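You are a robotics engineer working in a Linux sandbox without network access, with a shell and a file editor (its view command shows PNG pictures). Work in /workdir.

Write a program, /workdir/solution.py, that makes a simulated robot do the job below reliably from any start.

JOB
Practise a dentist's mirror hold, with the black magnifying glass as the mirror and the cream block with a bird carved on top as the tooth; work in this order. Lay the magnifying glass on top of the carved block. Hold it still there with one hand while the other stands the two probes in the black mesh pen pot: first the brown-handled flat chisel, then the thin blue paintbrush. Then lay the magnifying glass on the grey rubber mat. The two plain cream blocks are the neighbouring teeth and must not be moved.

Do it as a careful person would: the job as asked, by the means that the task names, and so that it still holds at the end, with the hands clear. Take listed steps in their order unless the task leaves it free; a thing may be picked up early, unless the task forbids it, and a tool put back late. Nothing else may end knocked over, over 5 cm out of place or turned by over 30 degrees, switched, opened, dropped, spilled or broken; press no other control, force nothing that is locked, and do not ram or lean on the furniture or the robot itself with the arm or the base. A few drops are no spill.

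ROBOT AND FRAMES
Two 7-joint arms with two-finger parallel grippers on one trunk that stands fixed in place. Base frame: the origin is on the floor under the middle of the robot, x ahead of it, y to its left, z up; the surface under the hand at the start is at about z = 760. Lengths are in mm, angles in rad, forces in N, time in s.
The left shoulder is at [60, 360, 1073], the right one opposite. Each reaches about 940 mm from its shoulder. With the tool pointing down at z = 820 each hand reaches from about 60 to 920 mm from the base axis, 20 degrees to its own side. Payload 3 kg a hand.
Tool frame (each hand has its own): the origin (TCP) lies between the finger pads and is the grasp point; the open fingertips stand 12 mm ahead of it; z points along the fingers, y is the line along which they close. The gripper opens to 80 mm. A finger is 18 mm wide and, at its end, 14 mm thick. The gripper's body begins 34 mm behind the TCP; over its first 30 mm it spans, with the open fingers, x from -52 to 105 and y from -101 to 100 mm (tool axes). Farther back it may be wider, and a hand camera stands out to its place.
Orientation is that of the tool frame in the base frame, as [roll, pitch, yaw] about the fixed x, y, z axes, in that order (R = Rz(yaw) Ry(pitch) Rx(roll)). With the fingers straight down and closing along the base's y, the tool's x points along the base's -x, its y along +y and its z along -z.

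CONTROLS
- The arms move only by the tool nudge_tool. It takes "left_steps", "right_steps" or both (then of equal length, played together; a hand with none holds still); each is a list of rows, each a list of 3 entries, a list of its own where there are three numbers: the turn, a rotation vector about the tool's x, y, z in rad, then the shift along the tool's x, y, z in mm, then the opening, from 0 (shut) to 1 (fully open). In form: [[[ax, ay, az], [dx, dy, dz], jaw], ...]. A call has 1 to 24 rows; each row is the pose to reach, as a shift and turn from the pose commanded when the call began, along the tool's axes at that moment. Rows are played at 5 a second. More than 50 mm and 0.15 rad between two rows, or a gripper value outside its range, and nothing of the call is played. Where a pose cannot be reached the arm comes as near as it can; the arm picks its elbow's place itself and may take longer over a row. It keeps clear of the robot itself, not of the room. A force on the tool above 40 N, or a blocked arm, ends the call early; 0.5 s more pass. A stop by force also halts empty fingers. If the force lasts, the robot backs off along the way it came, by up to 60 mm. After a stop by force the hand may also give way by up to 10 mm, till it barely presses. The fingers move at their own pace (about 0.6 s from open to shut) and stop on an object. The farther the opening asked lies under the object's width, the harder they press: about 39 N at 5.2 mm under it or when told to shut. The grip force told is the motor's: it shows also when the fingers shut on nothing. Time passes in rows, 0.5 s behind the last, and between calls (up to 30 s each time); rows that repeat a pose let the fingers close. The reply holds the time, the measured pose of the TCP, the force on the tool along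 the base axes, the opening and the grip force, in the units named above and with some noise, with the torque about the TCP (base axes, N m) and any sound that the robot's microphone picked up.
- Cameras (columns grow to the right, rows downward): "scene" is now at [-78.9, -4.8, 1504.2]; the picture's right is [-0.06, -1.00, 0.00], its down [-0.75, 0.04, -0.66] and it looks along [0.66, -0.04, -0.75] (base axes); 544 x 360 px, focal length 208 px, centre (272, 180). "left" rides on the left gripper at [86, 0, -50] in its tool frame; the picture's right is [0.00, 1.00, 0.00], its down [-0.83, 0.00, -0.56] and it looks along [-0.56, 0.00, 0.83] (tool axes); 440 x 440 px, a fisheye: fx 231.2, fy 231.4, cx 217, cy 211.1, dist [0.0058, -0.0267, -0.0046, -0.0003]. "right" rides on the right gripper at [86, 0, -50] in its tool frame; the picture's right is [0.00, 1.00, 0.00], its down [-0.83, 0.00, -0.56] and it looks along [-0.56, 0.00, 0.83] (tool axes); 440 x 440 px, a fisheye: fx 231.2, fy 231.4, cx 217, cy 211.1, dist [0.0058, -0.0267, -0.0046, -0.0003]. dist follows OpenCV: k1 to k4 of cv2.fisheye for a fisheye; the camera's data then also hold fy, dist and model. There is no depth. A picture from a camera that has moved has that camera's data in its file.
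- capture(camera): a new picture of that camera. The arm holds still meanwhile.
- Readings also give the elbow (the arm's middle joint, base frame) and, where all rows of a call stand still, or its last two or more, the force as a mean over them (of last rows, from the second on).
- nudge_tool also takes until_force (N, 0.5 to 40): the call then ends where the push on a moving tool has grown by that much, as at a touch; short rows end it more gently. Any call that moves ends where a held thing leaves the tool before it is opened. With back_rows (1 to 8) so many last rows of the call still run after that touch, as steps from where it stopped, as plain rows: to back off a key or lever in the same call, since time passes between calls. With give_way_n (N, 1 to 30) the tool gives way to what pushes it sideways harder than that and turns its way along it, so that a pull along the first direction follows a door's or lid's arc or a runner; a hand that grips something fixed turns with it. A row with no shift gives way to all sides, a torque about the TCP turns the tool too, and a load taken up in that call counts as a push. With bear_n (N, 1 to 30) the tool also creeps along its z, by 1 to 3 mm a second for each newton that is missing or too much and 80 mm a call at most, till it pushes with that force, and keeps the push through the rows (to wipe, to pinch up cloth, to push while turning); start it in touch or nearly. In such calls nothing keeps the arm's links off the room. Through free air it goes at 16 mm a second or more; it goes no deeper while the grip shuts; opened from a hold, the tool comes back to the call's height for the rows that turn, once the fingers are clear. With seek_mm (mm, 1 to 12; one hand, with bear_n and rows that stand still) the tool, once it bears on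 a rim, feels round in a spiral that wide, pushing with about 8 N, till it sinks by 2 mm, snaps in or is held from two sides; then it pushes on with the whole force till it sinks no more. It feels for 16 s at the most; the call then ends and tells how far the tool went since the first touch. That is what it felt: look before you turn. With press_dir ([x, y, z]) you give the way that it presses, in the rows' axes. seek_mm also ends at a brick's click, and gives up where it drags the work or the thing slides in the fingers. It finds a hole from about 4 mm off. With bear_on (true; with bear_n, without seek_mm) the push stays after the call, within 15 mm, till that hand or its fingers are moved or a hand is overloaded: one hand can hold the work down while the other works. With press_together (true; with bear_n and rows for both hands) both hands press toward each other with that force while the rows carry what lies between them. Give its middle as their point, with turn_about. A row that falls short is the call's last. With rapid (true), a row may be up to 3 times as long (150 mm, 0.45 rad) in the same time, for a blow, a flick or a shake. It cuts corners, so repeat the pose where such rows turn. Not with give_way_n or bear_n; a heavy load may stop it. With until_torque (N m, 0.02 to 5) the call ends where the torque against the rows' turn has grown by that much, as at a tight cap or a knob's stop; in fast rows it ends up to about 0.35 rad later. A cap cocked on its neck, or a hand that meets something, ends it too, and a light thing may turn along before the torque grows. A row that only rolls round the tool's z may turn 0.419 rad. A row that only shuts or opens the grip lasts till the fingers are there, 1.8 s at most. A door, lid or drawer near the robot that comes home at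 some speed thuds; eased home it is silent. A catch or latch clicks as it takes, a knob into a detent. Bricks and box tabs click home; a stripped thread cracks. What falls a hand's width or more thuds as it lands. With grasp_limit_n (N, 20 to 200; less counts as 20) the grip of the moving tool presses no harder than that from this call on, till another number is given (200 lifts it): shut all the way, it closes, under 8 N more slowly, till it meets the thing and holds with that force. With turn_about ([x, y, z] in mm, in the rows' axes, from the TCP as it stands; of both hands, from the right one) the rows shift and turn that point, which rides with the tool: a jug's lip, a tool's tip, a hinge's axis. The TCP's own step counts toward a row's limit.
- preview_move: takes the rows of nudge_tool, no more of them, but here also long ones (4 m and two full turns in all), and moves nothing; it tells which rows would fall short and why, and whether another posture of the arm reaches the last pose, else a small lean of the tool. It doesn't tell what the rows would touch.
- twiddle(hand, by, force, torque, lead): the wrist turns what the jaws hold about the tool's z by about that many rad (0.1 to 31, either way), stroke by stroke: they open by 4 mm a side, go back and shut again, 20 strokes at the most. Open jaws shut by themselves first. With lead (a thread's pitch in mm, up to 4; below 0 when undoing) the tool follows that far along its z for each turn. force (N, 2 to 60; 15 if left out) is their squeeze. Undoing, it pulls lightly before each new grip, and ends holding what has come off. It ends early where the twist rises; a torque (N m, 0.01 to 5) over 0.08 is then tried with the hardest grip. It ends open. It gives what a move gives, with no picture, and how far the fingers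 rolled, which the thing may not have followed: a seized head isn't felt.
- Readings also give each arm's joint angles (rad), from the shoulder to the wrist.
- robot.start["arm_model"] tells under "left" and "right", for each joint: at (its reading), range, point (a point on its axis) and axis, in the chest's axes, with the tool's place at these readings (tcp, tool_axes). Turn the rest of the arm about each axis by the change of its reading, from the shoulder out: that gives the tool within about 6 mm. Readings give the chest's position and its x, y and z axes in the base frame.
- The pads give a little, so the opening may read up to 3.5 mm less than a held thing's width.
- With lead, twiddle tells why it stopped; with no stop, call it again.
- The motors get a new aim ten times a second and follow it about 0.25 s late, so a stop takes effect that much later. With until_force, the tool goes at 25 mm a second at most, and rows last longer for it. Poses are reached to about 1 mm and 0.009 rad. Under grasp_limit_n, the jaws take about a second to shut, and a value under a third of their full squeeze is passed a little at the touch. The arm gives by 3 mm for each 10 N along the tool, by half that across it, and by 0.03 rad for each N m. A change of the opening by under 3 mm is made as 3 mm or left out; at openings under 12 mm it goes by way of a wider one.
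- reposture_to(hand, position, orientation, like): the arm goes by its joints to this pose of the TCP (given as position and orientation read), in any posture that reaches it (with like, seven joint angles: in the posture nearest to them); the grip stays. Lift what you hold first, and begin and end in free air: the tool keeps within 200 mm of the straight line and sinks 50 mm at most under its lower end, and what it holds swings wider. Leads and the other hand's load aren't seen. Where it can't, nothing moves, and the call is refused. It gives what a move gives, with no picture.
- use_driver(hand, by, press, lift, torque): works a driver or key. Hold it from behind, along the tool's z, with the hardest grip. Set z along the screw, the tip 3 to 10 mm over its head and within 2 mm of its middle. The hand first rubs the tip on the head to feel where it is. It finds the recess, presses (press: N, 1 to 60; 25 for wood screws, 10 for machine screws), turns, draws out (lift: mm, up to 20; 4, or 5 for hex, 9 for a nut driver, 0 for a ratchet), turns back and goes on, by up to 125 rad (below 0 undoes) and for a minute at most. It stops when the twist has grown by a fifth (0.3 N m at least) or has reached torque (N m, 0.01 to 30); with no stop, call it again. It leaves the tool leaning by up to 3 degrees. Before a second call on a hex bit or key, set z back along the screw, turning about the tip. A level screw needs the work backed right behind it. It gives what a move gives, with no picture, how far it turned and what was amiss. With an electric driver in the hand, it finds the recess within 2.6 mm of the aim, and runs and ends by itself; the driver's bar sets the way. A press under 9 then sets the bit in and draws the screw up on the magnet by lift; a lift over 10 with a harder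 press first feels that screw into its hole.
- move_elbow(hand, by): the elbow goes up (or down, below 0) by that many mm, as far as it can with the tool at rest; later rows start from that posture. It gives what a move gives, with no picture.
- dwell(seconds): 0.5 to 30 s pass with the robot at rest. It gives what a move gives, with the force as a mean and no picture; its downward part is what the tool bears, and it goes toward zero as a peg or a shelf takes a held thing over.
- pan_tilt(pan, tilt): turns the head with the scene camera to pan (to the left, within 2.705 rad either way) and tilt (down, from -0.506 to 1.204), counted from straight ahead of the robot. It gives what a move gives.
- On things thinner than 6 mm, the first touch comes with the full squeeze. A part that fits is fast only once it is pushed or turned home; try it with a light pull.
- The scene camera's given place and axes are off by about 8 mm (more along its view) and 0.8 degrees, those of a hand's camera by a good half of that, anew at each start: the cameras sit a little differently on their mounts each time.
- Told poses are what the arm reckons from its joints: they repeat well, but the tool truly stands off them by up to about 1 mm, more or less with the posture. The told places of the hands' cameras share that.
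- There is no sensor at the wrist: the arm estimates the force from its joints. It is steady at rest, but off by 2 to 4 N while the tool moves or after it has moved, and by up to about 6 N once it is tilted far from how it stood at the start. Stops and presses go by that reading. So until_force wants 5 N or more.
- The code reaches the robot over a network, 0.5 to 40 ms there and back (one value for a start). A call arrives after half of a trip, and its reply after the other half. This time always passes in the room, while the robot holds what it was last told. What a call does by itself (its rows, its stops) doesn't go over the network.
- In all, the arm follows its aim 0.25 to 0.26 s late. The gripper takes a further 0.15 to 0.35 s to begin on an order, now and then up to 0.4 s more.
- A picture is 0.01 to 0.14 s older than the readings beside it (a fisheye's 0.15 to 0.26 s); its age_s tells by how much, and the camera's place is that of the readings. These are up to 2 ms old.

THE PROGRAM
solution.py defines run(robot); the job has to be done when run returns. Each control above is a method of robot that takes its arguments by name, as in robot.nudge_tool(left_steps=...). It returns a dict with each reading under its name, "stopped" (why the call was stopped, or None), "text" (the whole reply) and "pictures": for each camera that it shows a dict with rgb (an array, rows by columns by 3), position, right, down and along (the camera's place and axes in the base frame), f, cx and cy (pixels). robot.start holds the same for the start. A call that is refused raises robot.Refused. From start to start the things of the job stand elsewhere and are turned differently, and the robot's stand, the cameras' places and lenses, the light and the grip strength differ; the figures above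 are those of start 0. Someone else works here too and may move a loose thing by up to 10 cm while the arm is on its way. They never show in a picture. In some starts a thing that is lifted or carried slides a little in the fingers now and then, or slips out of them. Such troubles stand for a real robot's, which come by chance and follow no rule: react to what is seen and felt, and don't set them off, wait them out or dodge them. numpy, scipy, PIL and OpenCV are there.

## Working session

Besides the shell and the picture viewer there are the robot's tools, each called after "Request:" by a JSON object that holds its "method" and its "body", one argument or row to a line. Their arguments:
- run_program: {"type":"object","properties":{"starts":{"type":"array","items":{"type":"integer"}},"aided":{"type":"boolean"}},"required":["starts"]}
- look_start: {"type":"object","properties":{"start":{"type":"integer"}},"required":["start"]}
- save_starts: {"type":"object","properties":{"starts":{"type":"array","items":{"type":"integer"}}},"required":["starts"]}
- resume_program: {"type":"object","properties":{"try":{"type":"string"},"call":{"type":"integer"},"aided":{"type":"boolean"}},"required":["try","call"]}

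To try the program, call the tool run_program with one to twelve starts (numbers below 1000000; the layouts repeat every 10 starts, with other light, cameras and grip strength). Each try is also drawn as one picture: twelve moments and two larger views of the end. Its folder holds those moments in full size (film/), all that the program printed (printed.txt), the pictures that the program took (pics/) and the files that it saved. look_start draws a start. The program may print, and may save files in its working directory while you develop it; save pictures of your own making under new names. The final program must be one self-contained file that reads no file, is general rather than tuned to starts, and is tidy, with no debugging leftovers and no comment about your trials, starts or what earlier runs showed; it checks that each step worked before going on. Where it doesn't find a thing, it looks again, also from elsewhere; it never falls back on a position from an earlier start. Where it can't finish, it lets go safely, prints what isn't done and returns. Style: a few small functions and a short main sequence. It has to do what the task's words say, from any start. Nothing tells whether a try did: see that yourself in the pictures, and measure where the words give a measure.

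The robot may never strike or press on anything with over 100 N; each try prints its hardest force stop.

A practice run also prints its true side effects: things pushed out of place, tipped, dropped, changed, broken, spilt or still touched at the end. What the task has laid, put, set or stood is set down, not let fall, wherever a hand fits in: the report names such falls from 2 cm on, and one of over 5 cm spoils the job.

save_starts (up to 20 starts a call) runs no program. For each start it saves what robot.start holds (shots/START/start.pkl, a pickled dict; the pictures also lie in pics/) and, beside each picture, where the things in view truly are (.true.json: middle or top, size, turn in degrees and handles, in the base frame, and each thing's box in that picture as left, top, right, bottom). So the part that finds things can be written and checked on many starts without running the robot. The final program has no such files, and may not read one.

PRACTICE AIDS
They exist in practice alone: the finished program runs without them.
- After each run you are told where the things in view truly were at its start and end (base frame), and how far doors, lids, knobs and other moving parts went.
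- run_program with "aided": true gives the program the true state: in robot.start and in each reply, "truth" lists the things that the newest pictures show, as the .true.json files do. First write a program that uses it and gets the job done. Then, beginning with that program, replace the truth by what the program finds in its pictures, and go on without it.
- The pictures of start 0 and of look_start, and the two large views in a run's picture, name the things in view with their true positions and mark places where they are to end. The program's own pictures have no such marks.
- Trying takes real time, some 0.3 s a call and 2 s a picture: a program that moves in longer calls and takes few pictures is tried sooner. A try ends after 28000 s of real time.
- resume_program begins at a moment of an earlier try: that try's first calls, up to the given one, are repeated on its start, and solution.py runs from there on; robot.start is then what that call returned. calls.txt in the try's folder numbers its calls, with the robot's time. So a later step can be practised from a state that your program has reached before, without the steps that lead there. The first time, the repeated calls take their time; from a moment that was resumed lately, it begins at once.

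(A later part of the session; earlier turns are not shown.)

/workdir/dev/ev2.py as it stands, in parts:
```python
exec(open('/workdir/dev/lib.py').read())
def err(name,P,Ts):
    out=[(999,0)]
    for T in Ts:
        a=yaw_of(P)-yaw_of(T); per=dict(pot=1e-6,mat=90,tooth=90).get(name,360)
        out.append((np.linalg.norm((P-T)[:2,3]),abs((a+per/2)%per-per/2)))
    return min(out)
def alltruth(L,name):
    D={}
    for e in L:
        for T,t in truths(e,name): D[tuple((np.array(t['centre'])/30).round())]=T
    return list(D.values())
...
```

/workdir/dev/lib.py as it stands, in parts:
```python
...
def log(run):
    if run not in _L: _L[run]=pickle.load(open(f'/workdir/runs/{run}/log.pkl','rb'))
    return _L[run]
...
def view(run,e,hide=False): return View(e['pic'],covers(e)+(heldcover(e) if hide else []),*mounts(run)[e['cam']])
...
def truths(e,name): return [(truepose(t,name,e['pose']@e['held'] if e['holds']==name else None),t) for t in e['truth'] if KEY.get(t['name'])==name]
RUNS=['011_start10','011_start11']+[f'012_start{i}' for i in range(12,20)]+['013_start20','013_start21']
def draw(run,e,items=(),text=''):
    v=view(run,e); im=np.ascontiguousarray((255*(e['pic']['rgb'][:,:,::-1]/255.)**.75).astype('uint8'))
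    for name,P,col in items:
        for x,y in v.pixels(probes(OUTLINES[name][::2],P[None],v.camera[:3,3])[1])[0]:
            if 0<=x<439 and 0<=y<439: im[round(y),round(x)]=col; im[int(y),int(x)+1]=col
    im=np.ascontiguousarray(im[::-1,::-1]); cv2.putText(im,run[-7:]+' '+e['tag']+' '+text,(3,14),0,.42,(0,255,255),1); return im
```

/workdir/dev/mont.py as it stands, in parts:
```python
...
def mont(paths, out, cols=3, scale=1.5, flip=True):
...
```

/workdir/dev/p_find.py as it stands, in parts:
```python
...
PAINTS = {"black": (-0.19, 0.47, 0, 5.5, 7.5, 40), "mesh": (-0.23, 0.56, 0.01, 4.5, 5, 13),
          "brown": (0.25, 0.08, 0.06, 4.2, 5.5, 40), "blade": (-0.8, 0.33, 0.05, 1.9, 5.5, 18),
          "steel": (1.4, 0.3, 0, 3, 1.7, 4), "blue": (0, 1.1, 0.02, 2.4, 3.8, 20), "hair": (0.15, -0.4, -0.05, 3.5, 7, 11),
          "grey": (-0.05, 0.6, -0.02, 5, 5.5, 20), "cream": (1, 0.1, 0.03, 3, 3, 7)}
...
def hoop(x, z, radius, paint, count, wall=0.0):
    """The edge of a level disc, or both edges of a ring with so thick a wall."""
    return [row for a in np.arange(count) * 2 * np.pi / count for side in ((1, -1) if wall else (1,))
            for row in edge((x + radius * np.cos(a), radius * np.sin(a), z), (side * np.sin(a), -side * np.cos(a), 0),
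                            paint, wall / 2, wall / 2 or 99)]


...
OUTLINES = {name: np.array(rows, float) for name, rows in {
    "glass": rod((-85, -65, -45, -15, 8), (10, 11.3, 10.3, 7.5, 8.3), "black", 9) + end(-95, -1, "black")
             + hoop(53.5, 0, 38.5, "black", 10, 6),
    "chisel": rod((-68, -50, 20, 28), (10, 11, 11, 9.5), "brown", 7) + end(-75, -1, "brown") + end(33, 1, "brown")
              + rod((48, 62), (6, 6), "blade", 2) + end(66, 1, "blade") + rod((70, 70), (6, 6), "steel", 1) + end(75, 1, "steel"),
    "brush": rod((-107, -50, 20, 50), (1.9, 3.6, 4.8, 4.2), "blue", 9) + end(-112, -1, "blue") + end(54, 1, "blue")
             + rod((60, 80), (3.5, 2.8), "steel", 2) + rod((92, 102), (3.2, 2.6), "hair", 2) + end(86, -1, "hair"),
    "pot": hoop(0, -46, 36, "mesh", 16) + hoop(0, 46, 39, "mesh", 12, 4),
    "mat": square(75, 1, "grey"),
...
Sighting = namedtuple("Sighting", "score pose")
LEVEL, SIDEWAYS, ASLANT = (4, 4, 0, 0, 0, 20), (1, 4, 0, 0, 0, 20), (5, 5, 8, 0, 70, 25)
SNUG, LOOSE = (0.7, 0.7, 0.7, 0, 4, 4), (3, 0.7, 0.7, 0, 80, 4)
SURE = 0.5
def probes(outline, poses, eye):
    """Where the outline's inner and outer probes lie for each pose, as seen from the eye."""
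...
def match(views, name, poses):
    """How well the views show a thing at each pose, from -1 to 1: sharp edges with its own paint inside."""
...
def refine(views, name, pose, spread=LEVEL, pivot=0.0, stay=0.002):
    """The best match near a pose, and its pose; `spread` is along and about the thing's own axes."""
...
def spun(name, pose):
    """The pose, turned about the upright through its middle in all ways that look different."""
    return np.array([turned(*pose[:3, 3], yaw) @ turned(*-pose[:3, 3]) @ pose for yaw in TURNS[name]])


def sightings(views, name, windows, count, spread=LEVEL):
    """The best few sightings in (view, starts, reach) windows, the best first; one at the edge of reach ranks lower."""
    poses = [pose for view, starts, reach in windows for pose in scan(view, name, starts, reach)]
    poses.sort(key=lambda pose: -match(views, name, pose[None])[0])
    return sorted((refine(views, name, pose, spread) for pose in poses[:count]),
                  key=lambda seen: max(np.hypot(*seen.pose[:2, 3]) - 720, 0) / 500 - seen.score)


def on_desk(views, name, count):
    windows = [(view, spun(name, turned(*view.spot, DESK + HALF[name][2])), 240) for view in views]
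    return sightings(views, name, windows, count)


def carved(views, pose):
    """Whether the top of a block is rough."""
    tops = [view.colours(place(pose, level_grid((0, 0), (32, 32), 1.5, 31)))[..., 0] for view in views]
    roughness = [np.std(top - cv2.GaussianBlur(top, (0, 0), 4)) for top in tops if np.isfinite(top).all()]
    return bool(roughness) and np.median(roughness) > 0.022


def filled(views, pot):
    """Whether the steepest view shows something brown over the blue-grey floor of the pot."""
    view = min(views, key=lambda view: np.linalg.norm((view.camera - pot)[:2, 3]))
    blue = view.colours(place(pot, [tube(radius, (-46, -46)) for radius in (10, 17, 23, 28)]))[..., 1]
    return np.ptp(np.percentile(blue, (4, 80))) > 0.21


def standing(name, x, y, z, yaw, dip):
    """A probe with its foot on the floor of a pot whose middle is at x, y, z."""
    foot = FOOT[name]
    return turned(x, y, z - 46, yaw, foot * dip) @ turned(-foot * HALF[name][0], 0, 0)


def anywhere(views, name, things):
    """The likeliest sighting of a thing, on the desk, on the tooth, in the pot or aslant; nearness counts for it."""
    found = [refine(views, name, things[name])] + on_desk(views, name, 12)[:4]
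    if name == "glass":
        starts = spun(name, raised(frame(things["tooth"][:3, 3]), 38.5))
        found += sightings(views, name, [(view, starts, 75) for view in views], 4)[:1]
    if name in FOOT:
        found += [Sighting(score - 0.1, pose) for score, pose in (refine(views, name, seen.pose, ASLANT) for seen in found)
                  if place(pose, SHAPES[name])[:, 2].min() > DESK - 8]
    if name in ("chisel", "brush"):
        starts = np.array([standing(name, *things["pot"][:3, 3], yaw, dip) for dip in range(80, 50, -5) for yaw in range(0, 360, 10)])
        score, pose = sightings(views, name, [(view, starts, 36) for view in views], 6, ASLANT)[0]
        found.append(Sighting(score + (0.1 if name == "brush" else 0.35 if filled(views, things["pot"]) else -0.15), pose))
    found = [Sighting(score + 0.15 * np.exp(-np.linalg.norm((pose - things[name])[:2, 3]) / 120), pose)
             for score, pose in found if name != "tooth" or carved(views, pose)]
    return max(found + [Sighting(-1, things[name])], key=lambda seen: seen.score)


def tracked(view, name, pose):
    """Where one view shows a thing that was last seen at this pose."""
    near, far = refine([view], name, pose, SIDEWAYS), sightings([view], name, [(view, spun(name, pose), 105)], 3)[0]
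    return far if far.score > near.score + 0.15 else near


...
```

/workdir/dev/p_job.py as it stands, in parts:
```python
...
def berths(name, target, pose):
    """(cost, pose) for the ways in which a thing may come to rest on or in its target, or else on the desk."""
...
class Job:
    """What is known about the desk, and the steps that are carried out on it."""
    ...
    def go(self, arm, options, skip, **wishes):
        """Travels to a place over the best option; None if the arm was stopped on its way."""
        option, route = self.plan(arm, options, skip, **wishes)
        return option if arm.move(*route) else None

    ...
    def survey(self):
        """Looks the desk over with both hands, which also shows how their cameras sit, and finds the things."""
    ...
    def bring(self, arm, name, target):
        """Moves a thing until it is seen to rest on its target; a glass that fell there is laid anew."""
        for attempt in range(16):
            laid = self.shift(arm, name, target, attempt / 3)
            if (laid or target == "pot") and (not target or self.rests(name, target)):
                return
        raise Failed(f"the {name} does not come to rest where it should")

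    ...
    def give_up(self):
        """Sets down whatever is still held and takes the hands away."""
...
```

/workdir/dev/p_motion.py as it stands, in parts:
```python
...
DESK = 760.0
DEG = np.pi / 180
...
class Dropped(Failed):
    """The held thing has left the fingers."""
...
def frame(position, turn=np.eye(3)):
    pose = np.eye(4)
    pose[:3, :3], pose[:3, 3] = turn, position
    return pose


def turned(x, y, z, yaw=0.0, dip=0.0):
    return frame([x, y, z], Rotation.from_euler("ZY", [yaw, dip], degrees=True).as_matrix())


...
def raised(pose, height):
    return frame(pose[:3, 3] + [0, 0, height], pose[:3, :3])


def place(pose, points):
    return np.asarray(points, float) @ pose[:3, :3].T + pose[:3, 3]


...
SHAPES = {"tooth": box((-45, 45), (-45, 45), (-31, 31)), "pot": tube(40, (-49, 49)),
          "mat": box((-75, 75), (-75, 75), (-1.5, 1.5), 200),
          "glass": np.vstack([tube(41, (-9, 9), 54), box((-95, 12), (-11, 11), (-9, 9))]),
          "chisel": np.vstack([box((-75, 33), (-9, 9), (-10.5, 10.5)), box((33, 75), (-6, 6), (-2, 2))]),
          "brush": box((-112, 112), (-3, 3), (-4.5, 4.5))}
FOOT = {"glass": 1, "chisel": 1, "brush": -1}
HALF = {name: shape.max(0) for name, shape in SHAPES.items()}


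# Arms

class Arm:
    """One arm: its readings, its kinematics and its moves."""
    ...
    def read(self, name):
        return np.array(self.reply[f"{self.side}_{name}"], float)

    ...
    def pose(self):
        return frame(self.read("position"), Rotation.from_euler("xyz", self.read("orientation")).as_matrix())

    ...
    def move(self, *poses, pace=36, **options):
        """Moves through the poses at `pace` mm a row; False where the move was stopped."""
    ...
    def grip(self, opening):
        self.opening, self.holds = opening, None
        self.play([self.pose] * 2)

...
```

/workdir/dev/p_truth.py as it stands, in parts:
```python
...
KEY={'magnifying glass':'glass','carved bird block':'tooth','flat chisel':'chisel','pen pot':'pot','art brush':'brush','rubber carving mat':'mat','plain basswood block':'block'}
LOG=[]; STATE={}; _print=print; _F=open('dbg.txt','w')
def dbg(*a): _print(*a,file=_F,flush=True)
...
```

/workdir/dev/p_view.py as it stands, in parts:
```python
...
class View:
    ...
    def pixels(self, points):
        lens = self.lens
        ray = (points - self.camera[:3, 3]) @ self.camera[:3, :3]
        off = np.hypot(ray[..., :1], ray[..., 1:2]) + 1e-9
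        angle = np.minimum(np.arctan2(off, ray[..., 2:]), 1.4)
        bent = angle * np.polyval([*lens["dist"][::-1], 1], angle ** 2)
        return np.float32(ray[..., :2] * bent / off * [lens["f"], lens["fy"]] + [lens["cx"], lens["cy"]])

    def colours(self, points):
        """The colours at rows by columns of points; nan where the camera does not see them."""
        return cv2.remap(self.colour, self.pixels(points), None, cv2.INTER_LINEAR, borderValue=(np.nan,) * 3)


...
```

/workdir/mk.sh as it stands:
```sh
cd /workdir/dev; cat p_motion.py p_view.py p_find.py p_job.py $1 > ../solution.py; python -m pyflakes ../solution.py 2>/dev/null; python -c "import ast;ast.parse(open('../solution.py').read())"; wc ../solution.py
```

```bash
cd /workdir; cat > /tmp/a.py <<'E'
exec(open('/workdir/dev/lib.py').read())
ims=[]
for r,I in(('017_start26',(0,2,3,4,10,11)),('017_start29',(2,3,4)),('017_start28',(2,3,4))):
    for i in I:
        e=log(r)[i]; tr=truths(e,'pot')
        if not tr: continue
        T=frame(tr[0][0][:3,3]); v=view(r,e); s,P=refine([v],'pot',T); a,b=[v.colours(p)[0] for p in probes(OUTLINES['pot'],P[None],v.camera[:3,3])]
        print(r[-2:],i,'%.2f'%s,'floor',np.nanmedian(a[:32],0).round(2),np.nanmedian(b[:32],0).round(2),'rim',np.nanmedian(a[32:],0).round(2),np.nanmedian(b[32:],0).round(2))
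        c=v.pixels(T[None,:3,3])[0]; x,y=int(c[0]),int(c[1])
        im=(255*(e['pic']['rgb'][:,:,::-1]/255.)**.75).astype('uint8'); im=np.pad(im,((80,80),(80,80),(0,0)))[max(y,0):max(y,0)+160,max(x,0):max(x,0)+160]
        if im.shape[:2]!=(160,160): continue
        im=cv2.resize(im[::-1,::-1].copy(),(260,260),interpolation=cv2.INTER_CUBIC); cv2.putText(im,'%s #%d %.2f'%(r[-2:],i,s),(3,14),0,.45,(0,255,255),1); ims.append(im)
ims+=[ims[0]*0]*(-len(ims)%6)
cv2.imwrite('v/a.png',np.vstack([np.hstack(ims[k:k+6]) for k in range(0,len(ims),6)]))
E
python /tmp/a.py
```

```text
26 0 0.44 floor [-0.28  0.58 -0.03] [-0.29  0.54 -0.03] rim [-0.24  0.51 -0.02] [-0.22  0.43 -0.01]
26 2 0.36 floor [-0.47  0.63 -0.03] [-0.42  0.56 -0.02] rim [-0.23  0.48 -0.02] [-0.36  0.41 -0.02]
26 3 0.40 floor [-0.26  0.53 -0.03] [-0.31  0.52 -0.02] rim [-0.18  0.47 -0.02] [-0.25  0.42 -0.01]
26 4 0.40 floor [-0.4   0.53 -0.03] [-0.46  0.51 -0.02] rim [-0.27  0.47 -0.02] [-0.36  0.43 -0.02]
26 10 0.36 floor [-0.43  0.62 -0.03] [-0.39  0.62 -0.04] rim [-0.3   0.56 -0.03] [-0.3   0.38 -0.01]
26 11 0.44 floor [-0.43  0.62 -0.04] [-0.44  0.6  -0.04] rim [-0.34  0.51 -0.02] [-0.33  0.35 -0.  ]
29 2 0.33 floor [-0.73  0.74 -0.02] [-0.73  0.69 -0.02] rim [-0.53  0.58 -0.01] [-0.54  0.42 -0.  ]
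29 3 0.49 floor [-0.36  0.54 -0.02] [-0.34  0.48 -0.01] rim [-0.26  0.51 -0.01] [-0.35  0.38 -0.  ]
29 4 0.49 floor [-0.32  0.52 -0.01] [-0.33  0.47 -0.01] rim [-0.19  0.47 -0.01] [-0.31  0.36 -0.  ]
28 2 0.48 floor [-0.43  0.59 -0.03] [-0.34  0.48 -0.02] rim [-0.27  0.5  -0.02] [-0.31  0.34 -0.01]
28 3 0.59 floor [-0.38  0.51 -0.02] [-0.32  0.4  -0.02] rim [-0.29  0.42 -0.02] [-0.32  0.3  -0.  ]
28 4 0.61 floor [-0.4   0.51 -0.03] [-0.34  0.45 -0.01] rim [-0.31  0.42 -0.01] [-0.39  0.33 -0.  ]
```

View /workdir/v/a.png

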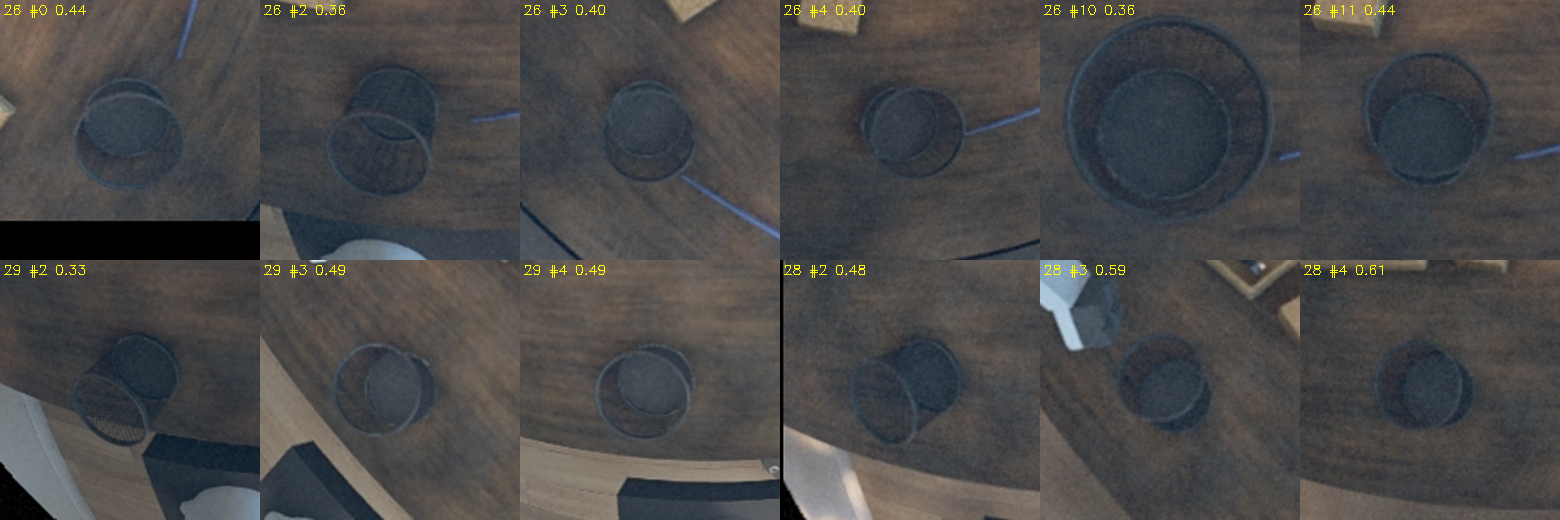

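```bash
cd /workdir; sed -i "s/^RUNS=.*/RUNS=['011_start10','011_start11']+[f'012_start{i}' for i in range(12,20)]+['013_start20','013_start21','015_start22','014_start23','014_start24','014_start25','015_start26','015_start27','017_start28','017_start29','017_start30']/" dev/lib.py; cat > /tmp/a.py <<'E'
exec(open('/workdir/dev/ev2.py').read().split("if __name__")[0])
import warnings; warnings.simplefilter('ignore')
pc=lambda a:np.percentile(a,[0,10,50,90,100]).round(2).tolist()
D=[]
for r in RUNS:
    L=log(r); E=[e for e in L if e['tag'].startswith('survey')]; V=[view(r,e) for e in E]; T=frame(alltruth(E,'pot')[0][:3,3])
    F=[s.pose for s in on_desk(V,'pot',20) if err('pot',s.pose,[T])[0]>25][:5]
    C=[(view(r,e,True),frame(truths(e,'pot')[0][0][:3,3])) for e in L if re.match('put.*pot|seek:(pot|chisel|brush)',e['tag']) and truths(e,'pot') and np.linalg.norm((e['pic']['position']-T[:3,3])[:2])<170][::2]
    D.append((V,T,F,C))
def test(O,tag):
    OUTLINES['pot']=np.array(O,float); R=[]; Q=[]
    for V,T,F,C in D:
        s,P=refine(V,'pot',T); R.append((s,max([refine(V,'pot',f).score for f in F]+[0]),np.linalg.norm((P-T)[:2,3])))
        for v,T in C: s,P=refine([v],'pot',T); Q.append((s,np.linalg.norm((P-T)[:2,3]),refine([v],'pot',turned(40,35,0)@T).score))
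    R=np.array(R); Q=np.array(Q); print(tag,'true',pc(R[:,0])[:3],'false',pc(R[:,1])[2:],'err',pc(R[:,2])[3:],'| close',pc(Q[:,0])[:3],'err',pc(Q[:,1])[2:4],'moved',pc(Q[:,2])[2:4],flush=True)
for r,p,q in eval(sys.argv[1]):
    PAINTS['a']=p; PAINTS['b']=q or p; test(hoop(0,-46,r,'a',16)+hoop(0,46,39,'b',12,4),(r,p,q))
E
python /tmp/a.py "[(r,PAINTS['mesh'],0) for r in (36,38,40,42)]" > /tmp/o1 & python /tmp/a.py "[(38,(-0.35,0.6,-0.02,3.5,6,13),(-0.23,0.52,0,4.5,7,13)),(40,(-0.35,0.6,-0.02,3.5,6,13),(-0.23,0.52,0,4.5,7,13)),(38,(-0.35,0.6,-0.02,3,8,20),(-0.23,0.52,0,5,9,20)),(38,(-0.3,0.6,-0.02,4,6,13),0)]" > /tmp/o2; wait; cat /tmp/o[12]
```

```text
(36, (-0.23, 0.56, 0.01, 4.5, 5, 13), 0) true [0.44, 0.53, 0.65] false [0.26, 0.35, 0.51] err [2.12, 2.89] | close [0.0, 0.12, 0.42] err [1.77, 5.31] moved [0.02, 0.21]
(38, (-0.23, 0.56, 0.01, 4.5, 5, 13), 0) true [0.48, 0.58, 0.7] false [0.28, 0.39, 0.55] err [1.55, 2.48] | close [0.0, 0.12, 0.43] err [1.63, 5.08] moved [0.0, 0.21]
(40, (-0.23, 0.56, 0.01, 4.5, 5, 13), 0) true [0.51, 0.62, 0.73] false [0.27, 0.38, 0.52] err [1.41, 1.81] | close [0.0, 0.12, 0.43] err [1.63, 5.2] moved [0.0, 0.22]
(42, (-0.23, 0.56, 0.01, 4.5, 5, 13), 0) true [0.56, 0.66, 0.76] false [0.24, 0.3, 0.46] err [1.37, 1.63] | close [0.0, 0.12, 0.47] err [1.41, 5.08] moved [0.0, 0.22]
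(38, (-0.35, 0.6, -0.02, 3.5, 6, 13), (-0.23, 0.52, 0, 4.5, 7, 13)) true [0.56, 0.59, 0.73] false [0.25, 0.43, 0.52] err [1.62, 1.92] | close [0.0, 0.12, 0.46] err [1.63, 4.85] moved [0.0, 0.2]
(40, (-0.35, 0.6, -0.02, 3.5, 6, 13), (-0.23, 0.52, 0, 4.5, 7, 13)) true [0.62, 0.65, 0.76] false [0.25, 0.42, 0.56] err [1.34, 1.87] | close [0.0, 0.14, 0.49] err [1.53, 4.95] moved [0.0, 0.21]
(38, (-0.35, 0.6, -0.02, 3, 8, 20), (-0.23, 0.52, 0, 5, 9, 20)) true [0.49, 0.54, 0.74] false [0.28, 0.56, 0.58] err [1.55, 2.25] | close [0.0, 0.01, 0.45] err [1.57, 4.29] moved [0.0, 0.2]
(38, (-0.3, 0.6, -0.02, 4, 6, 13), 0) true [0.47, 0.49, 0.68] false [0.27, 0.45, 0.63] err [1.49, 2.91] | close [0.0, 0.08, 0.47] err [1.37, 4.15] moved [0.0, 0.17]
```

```bash
cd /workdir; python /tmp/a.py "[(r,PAINTS['mesh'],0) for r in (44,46)]+[(r,(-0.28,0.56,0,4,5.5,13),0) for r in (42,44)]" > /tmp/o1 & python /tmp/a.py "[(r,(-0.35,0.6,-0.02,3.5,6,13),(-0.23,0.52,0,4.5,7,13)) for r in (42,44)]+[(r,(-0.26,0.53,0,4,6.5,13),0) for r in (42,44)]" > /tmp/o2; wait; cat /tmp/o[12]
```

```text
(44, (-0.23, 0.56, 0.01, 4.5, 5, 13), 0) true [0.57, 0.66, 0.75] false [0.23, 0.35, 0.42] err [1.39, 1.66] | close [0.0, 0.12, 0.46] err [1.51, 5.32] moved [0.0, 0.23]
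(46, (-0.23, 0.56, 0.01, 4.5, 5, 13), 0) true [0.56, 0.63, 0.7] false [0.23, 0.3, 0.5] err [1.38, 1.87] | close [0.0, 0.12, 0.43] err [1.95, 5.23] moved [0.0, 0.22]
(42, (-0.28, 0.56, 0, 4, 5.5, 13), 0) true [0.58, 0.65, 0.74] false [0.25, 0.48, 0.61] err [1.42, 1.96] | close [0.0, 0.13, 0.48] err [1.33, 4.49] moved [0.0, 0.21]
(44, (-0.28, 0.56, 0, 4, 5.5, 13), 0) true [0.6, 0.66, 0.74] false [0.23, 0.43, 0.51] err [1.41, 1.67] | close [0.0, 0.13, 0.48] err [1.51, 4.7] moved [0.0, 0.21]
(42, (-0.35, 0.6, -0.02, 3.5, 6, 13), (-0.23, 0.52, 0, 4.5, 7, 13)) true [0.66, 0.68, 0.77] false [0.24, 0.51, 0.58] err [1.3, 2.0] | close [0.0, 0.15, 0.47] err [1.51, 4.93] moved [0.0, 0.2]
(44, (-0.35, 0.6, -0.02, 3.5, 6, 13), (-0.23, 0.52, 0, 4.5, 7, 13)) true [0.66, 0.67, 0.76] false [0.22, 0.4, 0.63] err [1.28, 1.6] | close [0.0, 0.15, 0.47] err [1.64, 4.86] moved [0.0, 0.2]
(42, (-0.26, 0.53, 0, 4, 6.5, 13), 0) true [0.6, 0.68, 0.77] false [0.24, 0.48, 0.55] err [1.34, 1.8] | close [0.0, 0.13, 0.48] err [1.51, 4.28] moved [0.0, 0.22]
(44, (-0.26, 0.53, 0, 4, 6.5, 13), 0) true [0.62, 0.68, 0.77] false [0.23, 0.41, 0.59] err [1.32, 1.67] | close [0.0, 0.13, 0.48] err [1.53, 4.36] moved [0.0, 0.21]
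```

```bash
cd /workdir; sed -i 's/hoop(0, -46, 36, "mesh", 16)/hoop(0, -46, 43, "mesh", 16)/' dev/p_find.py; cat > dev/p_exp.py <<'E'
_put=Job.put; DROP=[]; RNG=np.random.default_rng(3)
def put(s,arm,target,vary):
    if DROP and target:
        DROP.pop(); n=arm.holds; a=RNG.uniform(0,6.28); d=RNG.uniform(35,70)
        o=s.go(arm,[(c,turned(d*np.cos(a),d*np.sin(a),50)@p@np.linalg.inv(arm.held),p) for c,p in berths(n,target,s.things[target])],n,opening=46)
        arm.move(o[1]); h=arm.held; arm.grip(60); arm.grip(60); arm.held=h; dbg('EXP let go',n,arm.pose[:3,3].round()); raise Dropped('test')
    return _put(s,arm,target,vary)
Job.put=put
_seek=Job.seek
def seek(s,arm,n):
    _seek(s,arm,n); dbg('   truth',[(t['centre'],t['tilt'],t['yaw']) for t in LOG[-1]['truth'] if KEY.get(t['name'])==n],'dip %.0f'%(np.arcsin(-s.things[n][2,0])/DEG))
Job.seek=seek
def _run(robot):
    j=Job(robot); j.survey()
    for k in range(6):
        DROP.append(1)
        try: j.bring(j.right,'glass','tooth'); dbg('EXP round ok',k)
        except Failed as e: dbg('EXP failed',e); j.give_up(); break
E
sh mk.sh "p_truth.py p_exp.py"
```

```text
  935  5803 48459 ../solution.py
```

Request:
{"method": "run_program", "body": {
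  "starts": [26,23],
  "aided": true
}}

```text
start 26: the program ran to its end; ended at 100 s after 69 calls; force stops 0; side effects: magnifier was dropped, not set down; magnifying glass was let fall 9 cm into its place; picture: runs/018_start26/film.png
truly, at the start (base frame, mm): magnifying glass middle [274.0, -140.0, 769.0], turned 123.0 degrees; carved bird block middle [465.0, -59.0, 791.0], turned -145.0 degrees; flat chisel middle [509.0, 71.0, 771.0], turned -25.0 degrees; pen pot middle [359.0, 316.0, 809.0], turned 73.0 degrees; art brush middle [362.0, 131.0, 765.0], turned -80.0 degrees; rubber carving mat middle [530.0, -285.0, 761.0], turned -87.0 degrees; plain basswood block middle [680.0, 50.0, 791.0], turned -90.0 degrees; plain basswood block middle [639.0, -133.0, 791.0], turned 49.0 degrees; sanding block middle [515.0, 385.0, 775.0], turned -10.0 degrees; amplifier power switch middle [629.0, -439.0, 823.0], turned to -22.0 degrees (shut -22.0, open 22.0); eraser middle [680.0, -330.0, 766.0], turned -70.0 degrees; source knob middle [632.0, -489.0, 822.0], turned to 0.0 degrees (shut 0.0, open 70.0); pencil middle [736.0, -220.0, 764.0], turned -87.0 degrees; control key middle [715.0, 362.0, 776.0], slid to -0.0 (shut 0.0, open 3.0); function key middle [727.0, 342.0, 776.0], slid to -0.0 (shut 0.0, open 3.0); pencil middle [765.0, -220.0, 764.0], turned -92.0 degrees
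truly, at the end (base frame, mm): magnifying glass middle [591.0, -67.0, 769.0], turned 68.0 degrees; carved bird block middle [465.0, -59.0, 791.0], turned -145.0 degrees; flat chisel middle [509.0, 71.0, 771.0], turned -25.0 degrees; pen pot middle [359.0, 316.0, 809.0], turned 73.0 degrees; art brush middle [362.0, 131.0, 765.0], turned -80.0 degrees; rubber carving mat middle [530.0, -285.0, 761.0], turned -87.0 degrees; plain basswood block middle [688.0, 48.0, 791.0], turned -82.0 degrees; plain basswood block middle [639.0, -133.0, 791.0], turned 50.0 degrees; amplifier power switch middle [629.0, -439.0, 823.0], turned to -22.0 degrees (shut -22.0, open 22.0); sanding block middle [515.0, 385.0, 775.0], turned -10.0 degrees; source knob middle [632.0, -489.0, 822.0], turned to 0.0 degrees (shut 0.0, open 70.0); volume knob middle [635.0, -545.0, 822.0], turned to 0.0 degrees (shut 0.0, open 270.0); wide gouge middle [490.0, 555.0, 776.0], turned -88.0 degrees; narrow gouge middle [532.0, 555.0, 776.0], turned -92.0 degrees; amplifier middle [650.0, -500.0, 787.0], turned -90.0 degrees; speaker plug middle [677.0, -552.0, 826.0], turned -90.0 degrees
truly, parts that move: amplifier power switch turns from -22 (shut) to 22 (open) degrees: -22 at the start, -22 to -22 on the way, -22 at the end; source knob turns from 0 (shut) to 70 (open) degrees: 0 at the start, 0 to 0 on the way, 0 at the end; control key slides from 0 (shut) to 3 (open) mm: -0 at the start, -0 to -0 on the way, -0 at the end; function key slides from 0 (shut) to 3 (open) mm: -0 at the start, -0 to -0 on the way, -0 at the end; volume knob turns from 0 (shut) to 270 (open) degrees: 0 at the start, 0 to 0 on the way, 0 at the end; space bar slides from 0 (shut) to 3 (open) mm: -0 at the start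, -0 to -0 on the way, -0 at the end; alt key slides from 0 (shut) to 3 (open) mm: -0 at the start, -0 to -0 on the way, -0 at the end; letter b key slides from 0 (shut) to 3 (open) mm: -0 at the start, -0 to -0 on the way, -0 at the end

start 23: the program ran to its end; ended at 329 s after 272 calls; force stops 0; side effects: magnifier was dropped, not set down; magnifying glass was let fall 7 cm into its place; picture: runs/018_start23/film.png
truly, at the start (base frame, mm): magnifying glass middle [364.0, -72.0, 769.0], turned -22.0 degrees; carved bird block middle [570.0, -87.0, 791.0], turned -180.0 degrees; flat chisel middle [609.0, 21.0, 771.0], turned -25.0 degrees; pen pot middle [441.0, 298.0, 809.0], turned 25.0 degrees; art brush middle [391.0, 100.0, 765.0], turned -31.0 degrees; rubber carving mat middle [630.0, -335.0, 761.0], turned -87.0 degrees; plain basswood block middle [694.0, 155.0, 791.0], turned 1.0 degrees; plain basswood block middle [740.0, -202.0, 791.0], turned 175.0 degrees; sanding block middle [615.0, 335.0, 775.0], turned -10.0 degrees; amplifier power switch middle [729.0, -489.0, 823.0], turned to -22.0 degrees (shut -22.0, open 22.0); eraser middle [780.0, -380.0, 766.0], turned -70.0 degrees; pencil middle [836.0, -271.0, 764.0], turned -87.0 degrees
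truly, at the end (base frame, mm): magnifying glass middle [641.0, -168.0, 787.0], turned 82.0 degrees; carved bird block middle [569.0, -86.0, 791.0], turned 180.0 degrees; flat chisel middle [609.0, 21.0, 771.0], turned -25.0 degrees; pen pot middle [441.0, 298.0, 809.0], turned 25.0 degrees; art brush middle [391.0, 100.0, 765.0], turned -31.0 degrees; rubber carving mat middle [630.0, -336.0, 761.0], turned -87.0 degrees; plain basswood block middle [694.0, 155.0, 791.0], turned 1.0 degrees; plain basswood block middle [740.0, -202.0, 791.0], turned 175.0 degrees; sanding block middle [615.0, 335.0, 775.0], turned -10.0 degrees; wide gouge middle [590.0, 505.0, 776.0], turned -88.0 degrees; narrow gouge middle [632.0, 505.0, 776.0], turned -92.0 degrees; tool tray middle [635.0, 505.0, 771.0], turned -90.0 degrees; amplifier power switch middle [729.0, -489.0, 823.0], turned to -22.0 degrees (shut -22.0, open 22.0); source knob middle [732.0, -539.0, 822.0], turned to 0.0 degrees (shut 0.0, open 70.0); volume knob middle [735.0, -595.0, 822.0], turned to 0.0 degrees (shut 0.0, open 270.0)
truly, parts that move: amplifier power switch turns from -22 (shut) to 22 (open) degrees: -22 at the start, -22 to -22 on the way, -22 at the end; function key slides from 0 (shut) to 3 (open) mm: -0 at the start, -0 to -0 on the way, -0 at the end; control key slides from 0 (shut) to 3 (open) mm: -0 at the start, -0 to -0 on the way, -0 at the end; alt key slides from 0 (shut) to 3 (open) mm: -0 at the start, -0 to -0 on the way, -0 at the end; shift key slides from 0 (shut) to 3 (open) mm: -0 at the start, -0 to -0 on the way, -0 at the end; letter z key slides from 0 (shut) to 3 (open) mm: -0 at the start, -0 to -0 on the way, -0 at the end; letter x key slides from 0 (shut) to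 3 (open) mm: -0 at the start, -0 to -0 on the way, -0 at the end; space bar slides from 0 (shut) to 3 (open) mm: -0 at the start, -0 to -0 on the way, -0 at the end
```

```bash
cd /workdir; for d in runs/018_*; do echo == $d; grep -v "survey\|tracked\|check\|^seek\|touch\|plan cost\|neighb" $d/dbg.txt | cut -c1-110; done
```

```text
== runs/018_start23
take right glass [] True t 69.8 w 16.8 #12 [366. -70. 769.] err [2. 2. 0.] yaw -1
   DROPPED the glass slipped from the fingers 73.5 [386. -68. 882.]
   anywhere glass 0.82 [352. -61. 769.] err [-3. -1.  0.] yaw 1
   truth [([355.0, -60.0, 769.0], 0, -26.0)] dip -0
take right glass [] True t 93.7 w 16.8 #18 [355. -57. 769.] err [0. 3. 0.] yaw -1
   DROPPED the glass slipped from the fingers 95.2 [353. -56. 834.]
   anywhere glass 0.88 [350. -51. 769.] err [-2.  1.  0.] yaw 1
   truth [([352.0, -52.0, 769.0], 0, -27.0)] dip -0
take right glass [] True t 116.0 w 16.8 #23 [352. -50. 769.] err [-0.  2.  0.] yaw -1
   DROPPED the glass slipped from the fingers 117.4 [348. -49. 834.]
   anywhere glass 0.92 [343. -44. 769.] err [-2.  1.  0.] yaw -0
   truth [([345.0, -45.0, 769.0], 0, -29.0)] dip -0
take right glass [] False t 132.2 w 79.9 #27 [385. -94. 769.] err [ 5. -1.  0.] yaw -1
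   anywhere glass 0.91 [381. -93. 769.] err [ 1. -0.  0.] yaw 0
   truth [([380.0, -93.0, 769.0], 0, -27.0)] dip -0
take right glass [] True t 154.2 w 16.8 #32 [381. -91. 769.] err [1. 2. 0.] yaw -1
put right glass ['tooth'] True t 172.3 w 79.9 #35 [ 569. -114.  830.] 
   anywhere glass 0.96 [ 570. -115.  830.] err [-0. -1.  0.] yaw 0
   truth [([570.0, -114.0, 829.0], 1, 90.0)] dip -0
EXP round ok 0
take right glass [] True t 191.0 w 16.5 #40 [ 570. -115.  830.] err [-0. -1.  0.] yaw 1
EXP let go glass [ 588. -171.  886.]
   anywhere glass 0.38 [ 696. -342.  769.] err [  55. -174.  -18.] yaw -172
   anywhere glass 0.30 [ 630. -232.  769.] err [-11. -64. -18.] yaw 171
   anywhere glass 0.33 [ 633. -238.  769.] err [ -8. -70. -18.] yaw -175
   anywhere glass 0.56 [ 659. -173.  769.] err [ 18.  -5. -18.] yaw -0
   anywhere glass 0.46 [ 634. -157.  769.] err [ -7.  11. -18.] yaw 5
   anywhere glass 0.38 [ 643. -157.  795.] err [ 2. 11.  8.] yaw -2
   anywhere glass 0.48 [838. 286. 769.] err [197. 454. -18.] yaw 50
   anywhere glass 0.67 [ 612. -147.  830.] err [-29.  21.  42.] yaw 180
   anywhere glass 0.36 [ 645. -158.  769.] err [  4.  10. -18.] yaw -2
   anywhere glass 0.57 [ 166. -386.  769.] err [-475. -218.  -18.] yaw -173
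   anywhere glass 0.52 [ 178. -371.  769.] err [-463. -203.  -18.] yaw -168
   truth [([641.0, -168.0, 787.0], 48, 82.0)] dip -0
EXP failed the right hand finds no clear pose within its reach
== runs/018_start26
take right glass [] True t 69.5 w 17.2 #12 [ 273. -140.  769.] err [-1. -0.  0.] yaw -2
EXP let go glass [503. -67. 884.]
   anywhere glass 0.79 [591. -67. 769.] err [ 0. -0.  0.] yaw -1
   truth [([591.0, -67.0, 769.0], 0, 68.0)] dip -0
EXP failed the right hand finds no clear pose within its reach
```

```bash
cd /workdir; python - <<'E'
exec(open('/workdir/dev/lib.py').read())
ims=[]
for r,I in(('018_start26',(-2,-1)),('018_start23',(42,43,44,45,48,49))):
    for i in I: ims.append(draw(r,log(r)[i]))
mont(ims,'/workdir/v/a.png',4,1,flip=False)
E
grep -n "plan cost\|take right\|DROPPED\|check take" runs/018_start23/dbg.txt | head -14 | cut -c1-120
```

```text
7:   plan cost 0.0 gap 71.5 by 123 heading -22
10:   check take glass 0.54 #12 off 4
11:take right glass [] True t 69.8 w 16.8 #12 [366. -70. 769.] err [2. 2. 0.] yaw -1
12:   plan cost 0.0 gap 48.5 by 99 heading 90
13:   DROPPED the glass slipped from the fingers 73.5 [386. -68. 882.]
17:   plan cost 0.0 gap 67.8 by 134 heading -25
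20:   check take glass 0.55 #18 off 5
21:take right glass [] True t 93.7 w 16.8 #18 [355. -57. 769.] err [0. 3. 0.] yaw -1
22:   DROPPED the glass slipped from the fingers 95.2 [353. -56. 834.]
26:   plan cost 0.0 gap 61.0 by 137 heading -26
29:   check take glass 0.55 #23 off 5
30:take right glass [] True t 116.0 w 16.8 #23 [352. -50. 769.] err [-0.  2.  0.] yaw -1
31:   DROPPED the glass slipped from the fingers 117.4 [348. -49. 834.]
35:   plan cost 0.0 gap 57.0 by 143 heading -29
```

View /workdir/v/a.png

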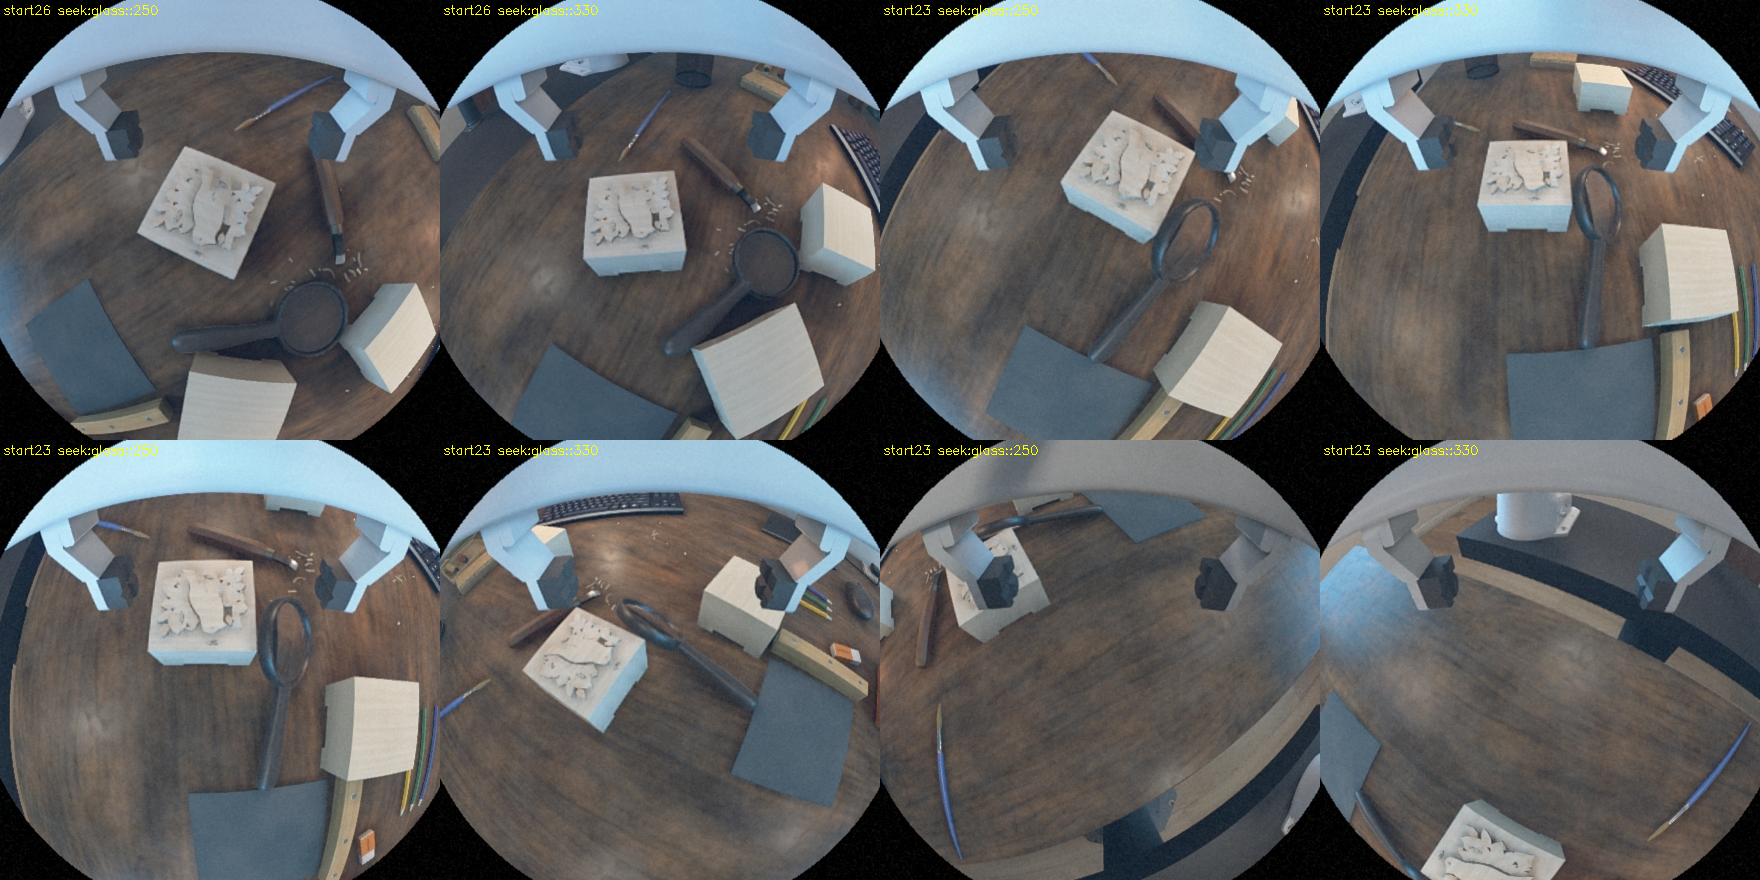

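```bash
cd /workdir; python - <<'E'
p='dev/p_find.py'; s=open(p).read()
a=s.index('def anywhere('); b=s.index('def tracked(')
s=s[:a]+'''def leaning(views, name):
    """Sightings of a thing that is propped up on another, with its lowest point on the desk."""
    slants = [(0, -25), (0, 25)] + [(-48, -10), (48, -10)] * (name == "glass")
    poses = [turned(*views[0].spot, 0, 0, dip, roll) for roll, dip in slants]
    return [seen for pose in poses for seen in sightings(views, name, [(views[0], spun(name, grounded(name, pose)), 180)], 3, PROPPED)
            if abs(place(seen.pose, SHAPES[name])[:, 2].min() - DESK) < 12]


def anywhere(views, name, things):
    """The likeliest sighting of a thing, on the desk, on the tooth, in the pot or leaning; nearness counts for it."""
    found = [refine(views, name, things[name])] + on_desk(views, name, 12)[:4]
    if name == "glass":
        starts = spun(name, raised(frame(things["tooth"][:3, 3]), 38.5))
        found += sightings(views, name, [(view, starts, 75) for view in views], 4)[:1]
    if name in ("chisel", "brush"):
        starts = np.array([standing(name, *things["pot"][:3, 3], yaw, dip) for dip in range(80, 50, -5) for yaw in range(0, 360, 10)])
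        score, pose = sightings(views, name, [(view, starts, 36) for view in views], 6, ASLANT)[0]
        found.append(Sighting(score + (0.1 if name == "brush" else 0.35 if filled(views, things["pot"]) else -0.15), pose))
    if name in FOOT and max(seen.score for seen in found) < 0.65:
        found += [Sighting(score - 0.05, pose) for score, pose in leaning(views, name)]
    found = [Sighting(score + 0.15 * np.exp(-np.linalg.norm((pose - things[name])[:2, 3]) / 120), pose)
             for score, pose in found if name != "tooth" or carved(views, pose)]
    return max(found + [Sighting(-1, things[name])], key=lambda seen: seen.score)


'''+s[b:]
s=s.replace("SNUG, LOOSE = (0.7","PROPPED, SNUG, LOOSE = (4, 4, 5, 70, 60, 20), (0.7")
open(p,'w').write(s)
p='dev/p_motion.py'; s=open(p).read()
s=s.replace('''def turned(x, y, z, yaw=0.0, dip=0.0):
    return frame([x, y, z], Rotation.from_euler("ZY", [yaw, dip], degrees=True).as_matrix())''','''def turned(x, y, z, yaw=0.0, dip=0.0, roll=0.0):
    return frame([x, y, z], Rotation.from_euler("ZYX", [yaw, dip, roll], degrees=True).as_matrix())''')
s=s.replace('''HALF = {name: shape.max(0) for name, shape in SHAPES.items()}
''','''HALF = {name: shape.max(0) for name, shape in SHAPES.items()}


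def grounded(name, pose):
    return raised(pose, DESK - place(pose, SHAPES[name])[:, 2].min())
''')
open(p,'w').write(s)
E
cat > /tmp/a.py <<'E'
exec(open('/workdir/dev/ev2.py').read().split("if __name__")[0])
import warnings; warnings.simplefilter('ignore')
r='018_start23'; L=log(r); ims=[]
for i in (42,44,46):
    V=[view(r,e) for e in L[i:i+2]]; t=time.time(); s,P=anywhere(V,'glass',L[i]['things']); print(i,'%.2f'%s,P[:3,3].round(),Rotation.from_matrix(P[:3,:3]).as_euler('ZYX',degrees=True).round(),'%.1fs'%(time.time()-t),[round(x.score,2) for x in leaning(V,'glass')])
    if i<46: ims+=[draw(r,e,[('glass',P,(0,255,0))]) for e in L[i:i+2]]
mont(ims,'v/a.png',4,1,flip=False)
for r in RUNS[10:]:
    L=log(r); out=[]
    for i,e in enumerate(L):
        if re.match('seek:(glass|chisel|brush).*330',e['tag']) and L[i-1]['tag'].startswith('seek'):
            V=[view(r,x) for x in L[i-1:i+1]]; n=e['tag'].split(':')[1]; out.append('%s %.2f/%.2f'%(n[0],max([x.score for x in leaning(V,n)]+[-1]),refine(V,n,L[min(i+1,len(L)-1)]['things'][n]).score))
    print(r[-2:],*out[-5:],flush=True)
E
python /tmp/a.py
```

```text
42 0.64 [ 642. -159.  782.] [81. -6. 41.] 3.1s [np.float64(0.18), np.float64(0.25), np.float64(0.15), np.float64(0.05), np.float64(0.19), np.float64(0.6), np.float64(0.58), np.float64(0.3)]
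44 0.66 [ 639. -170.  788.] [ 82. -10.  40.] 2.9s [np.float64(0.12), np.float64(0.07), np.float64(0.01), np.float64(0.3), np.float64(0.26), np.float64(0.2), np.float64(0.61), np.float64(0.52), np.float64(0.13)]
46 0.59 [ 639. -171.  795.] [ 81. -13.  50.] 2.9s [np.float64(0.16), np.float64(0.09), np.float64(0.02), np.float64(0.32), np.float64(0.2), np.float64(0.54), np.float64(0.27), np.float64(0.19)]
20 c 0.19/-0.58 c 0.30/0.00 c 0.44/0.42 b 0.02/0.53 g 0.40/0.56
21 g 0.25/0.74 c 0.07/0.39 b -0.08/0.85 g 0.45/0.67
22 g 0.19/0.76 c 0.11/0.45 b 0.09/0.67 g 0.12/0.62
23 g 0.68/0.77 g 0.13/0.80 c 0.35/0.26 b -0.02/0.64 g 0.55/0.66
24 g 0.22/0.74 c -0.19/0.36 b 0.03/0.82 g 0.44/0.59
25 g 0.47/0.77 g 0.20/0.81 c 0.27/0.30 b 0.19/0.81 g 0.29/0.44
26 g 0.31/0.81 c 0.34/0.42 b 0.07/0.77 g 0.49/-0.63
27 g 0.30/0.77 c 0.41/0.31 b 0.00/0.52 g 0.51/0.67
28 g 0.06/0.67 c 0.33/0.36 b -0.08/0.51 g 0.46/0.57
29 c 0.11/0.40 b 0.16/-0.67 b 0.55/0.88 b 0.08/0.84 g 0.50/0.60
30 b 0.18/0.88 g 0.06/0.80 c 0.20/0.43 b -0.15/0.52 g 0.44/0.56
```

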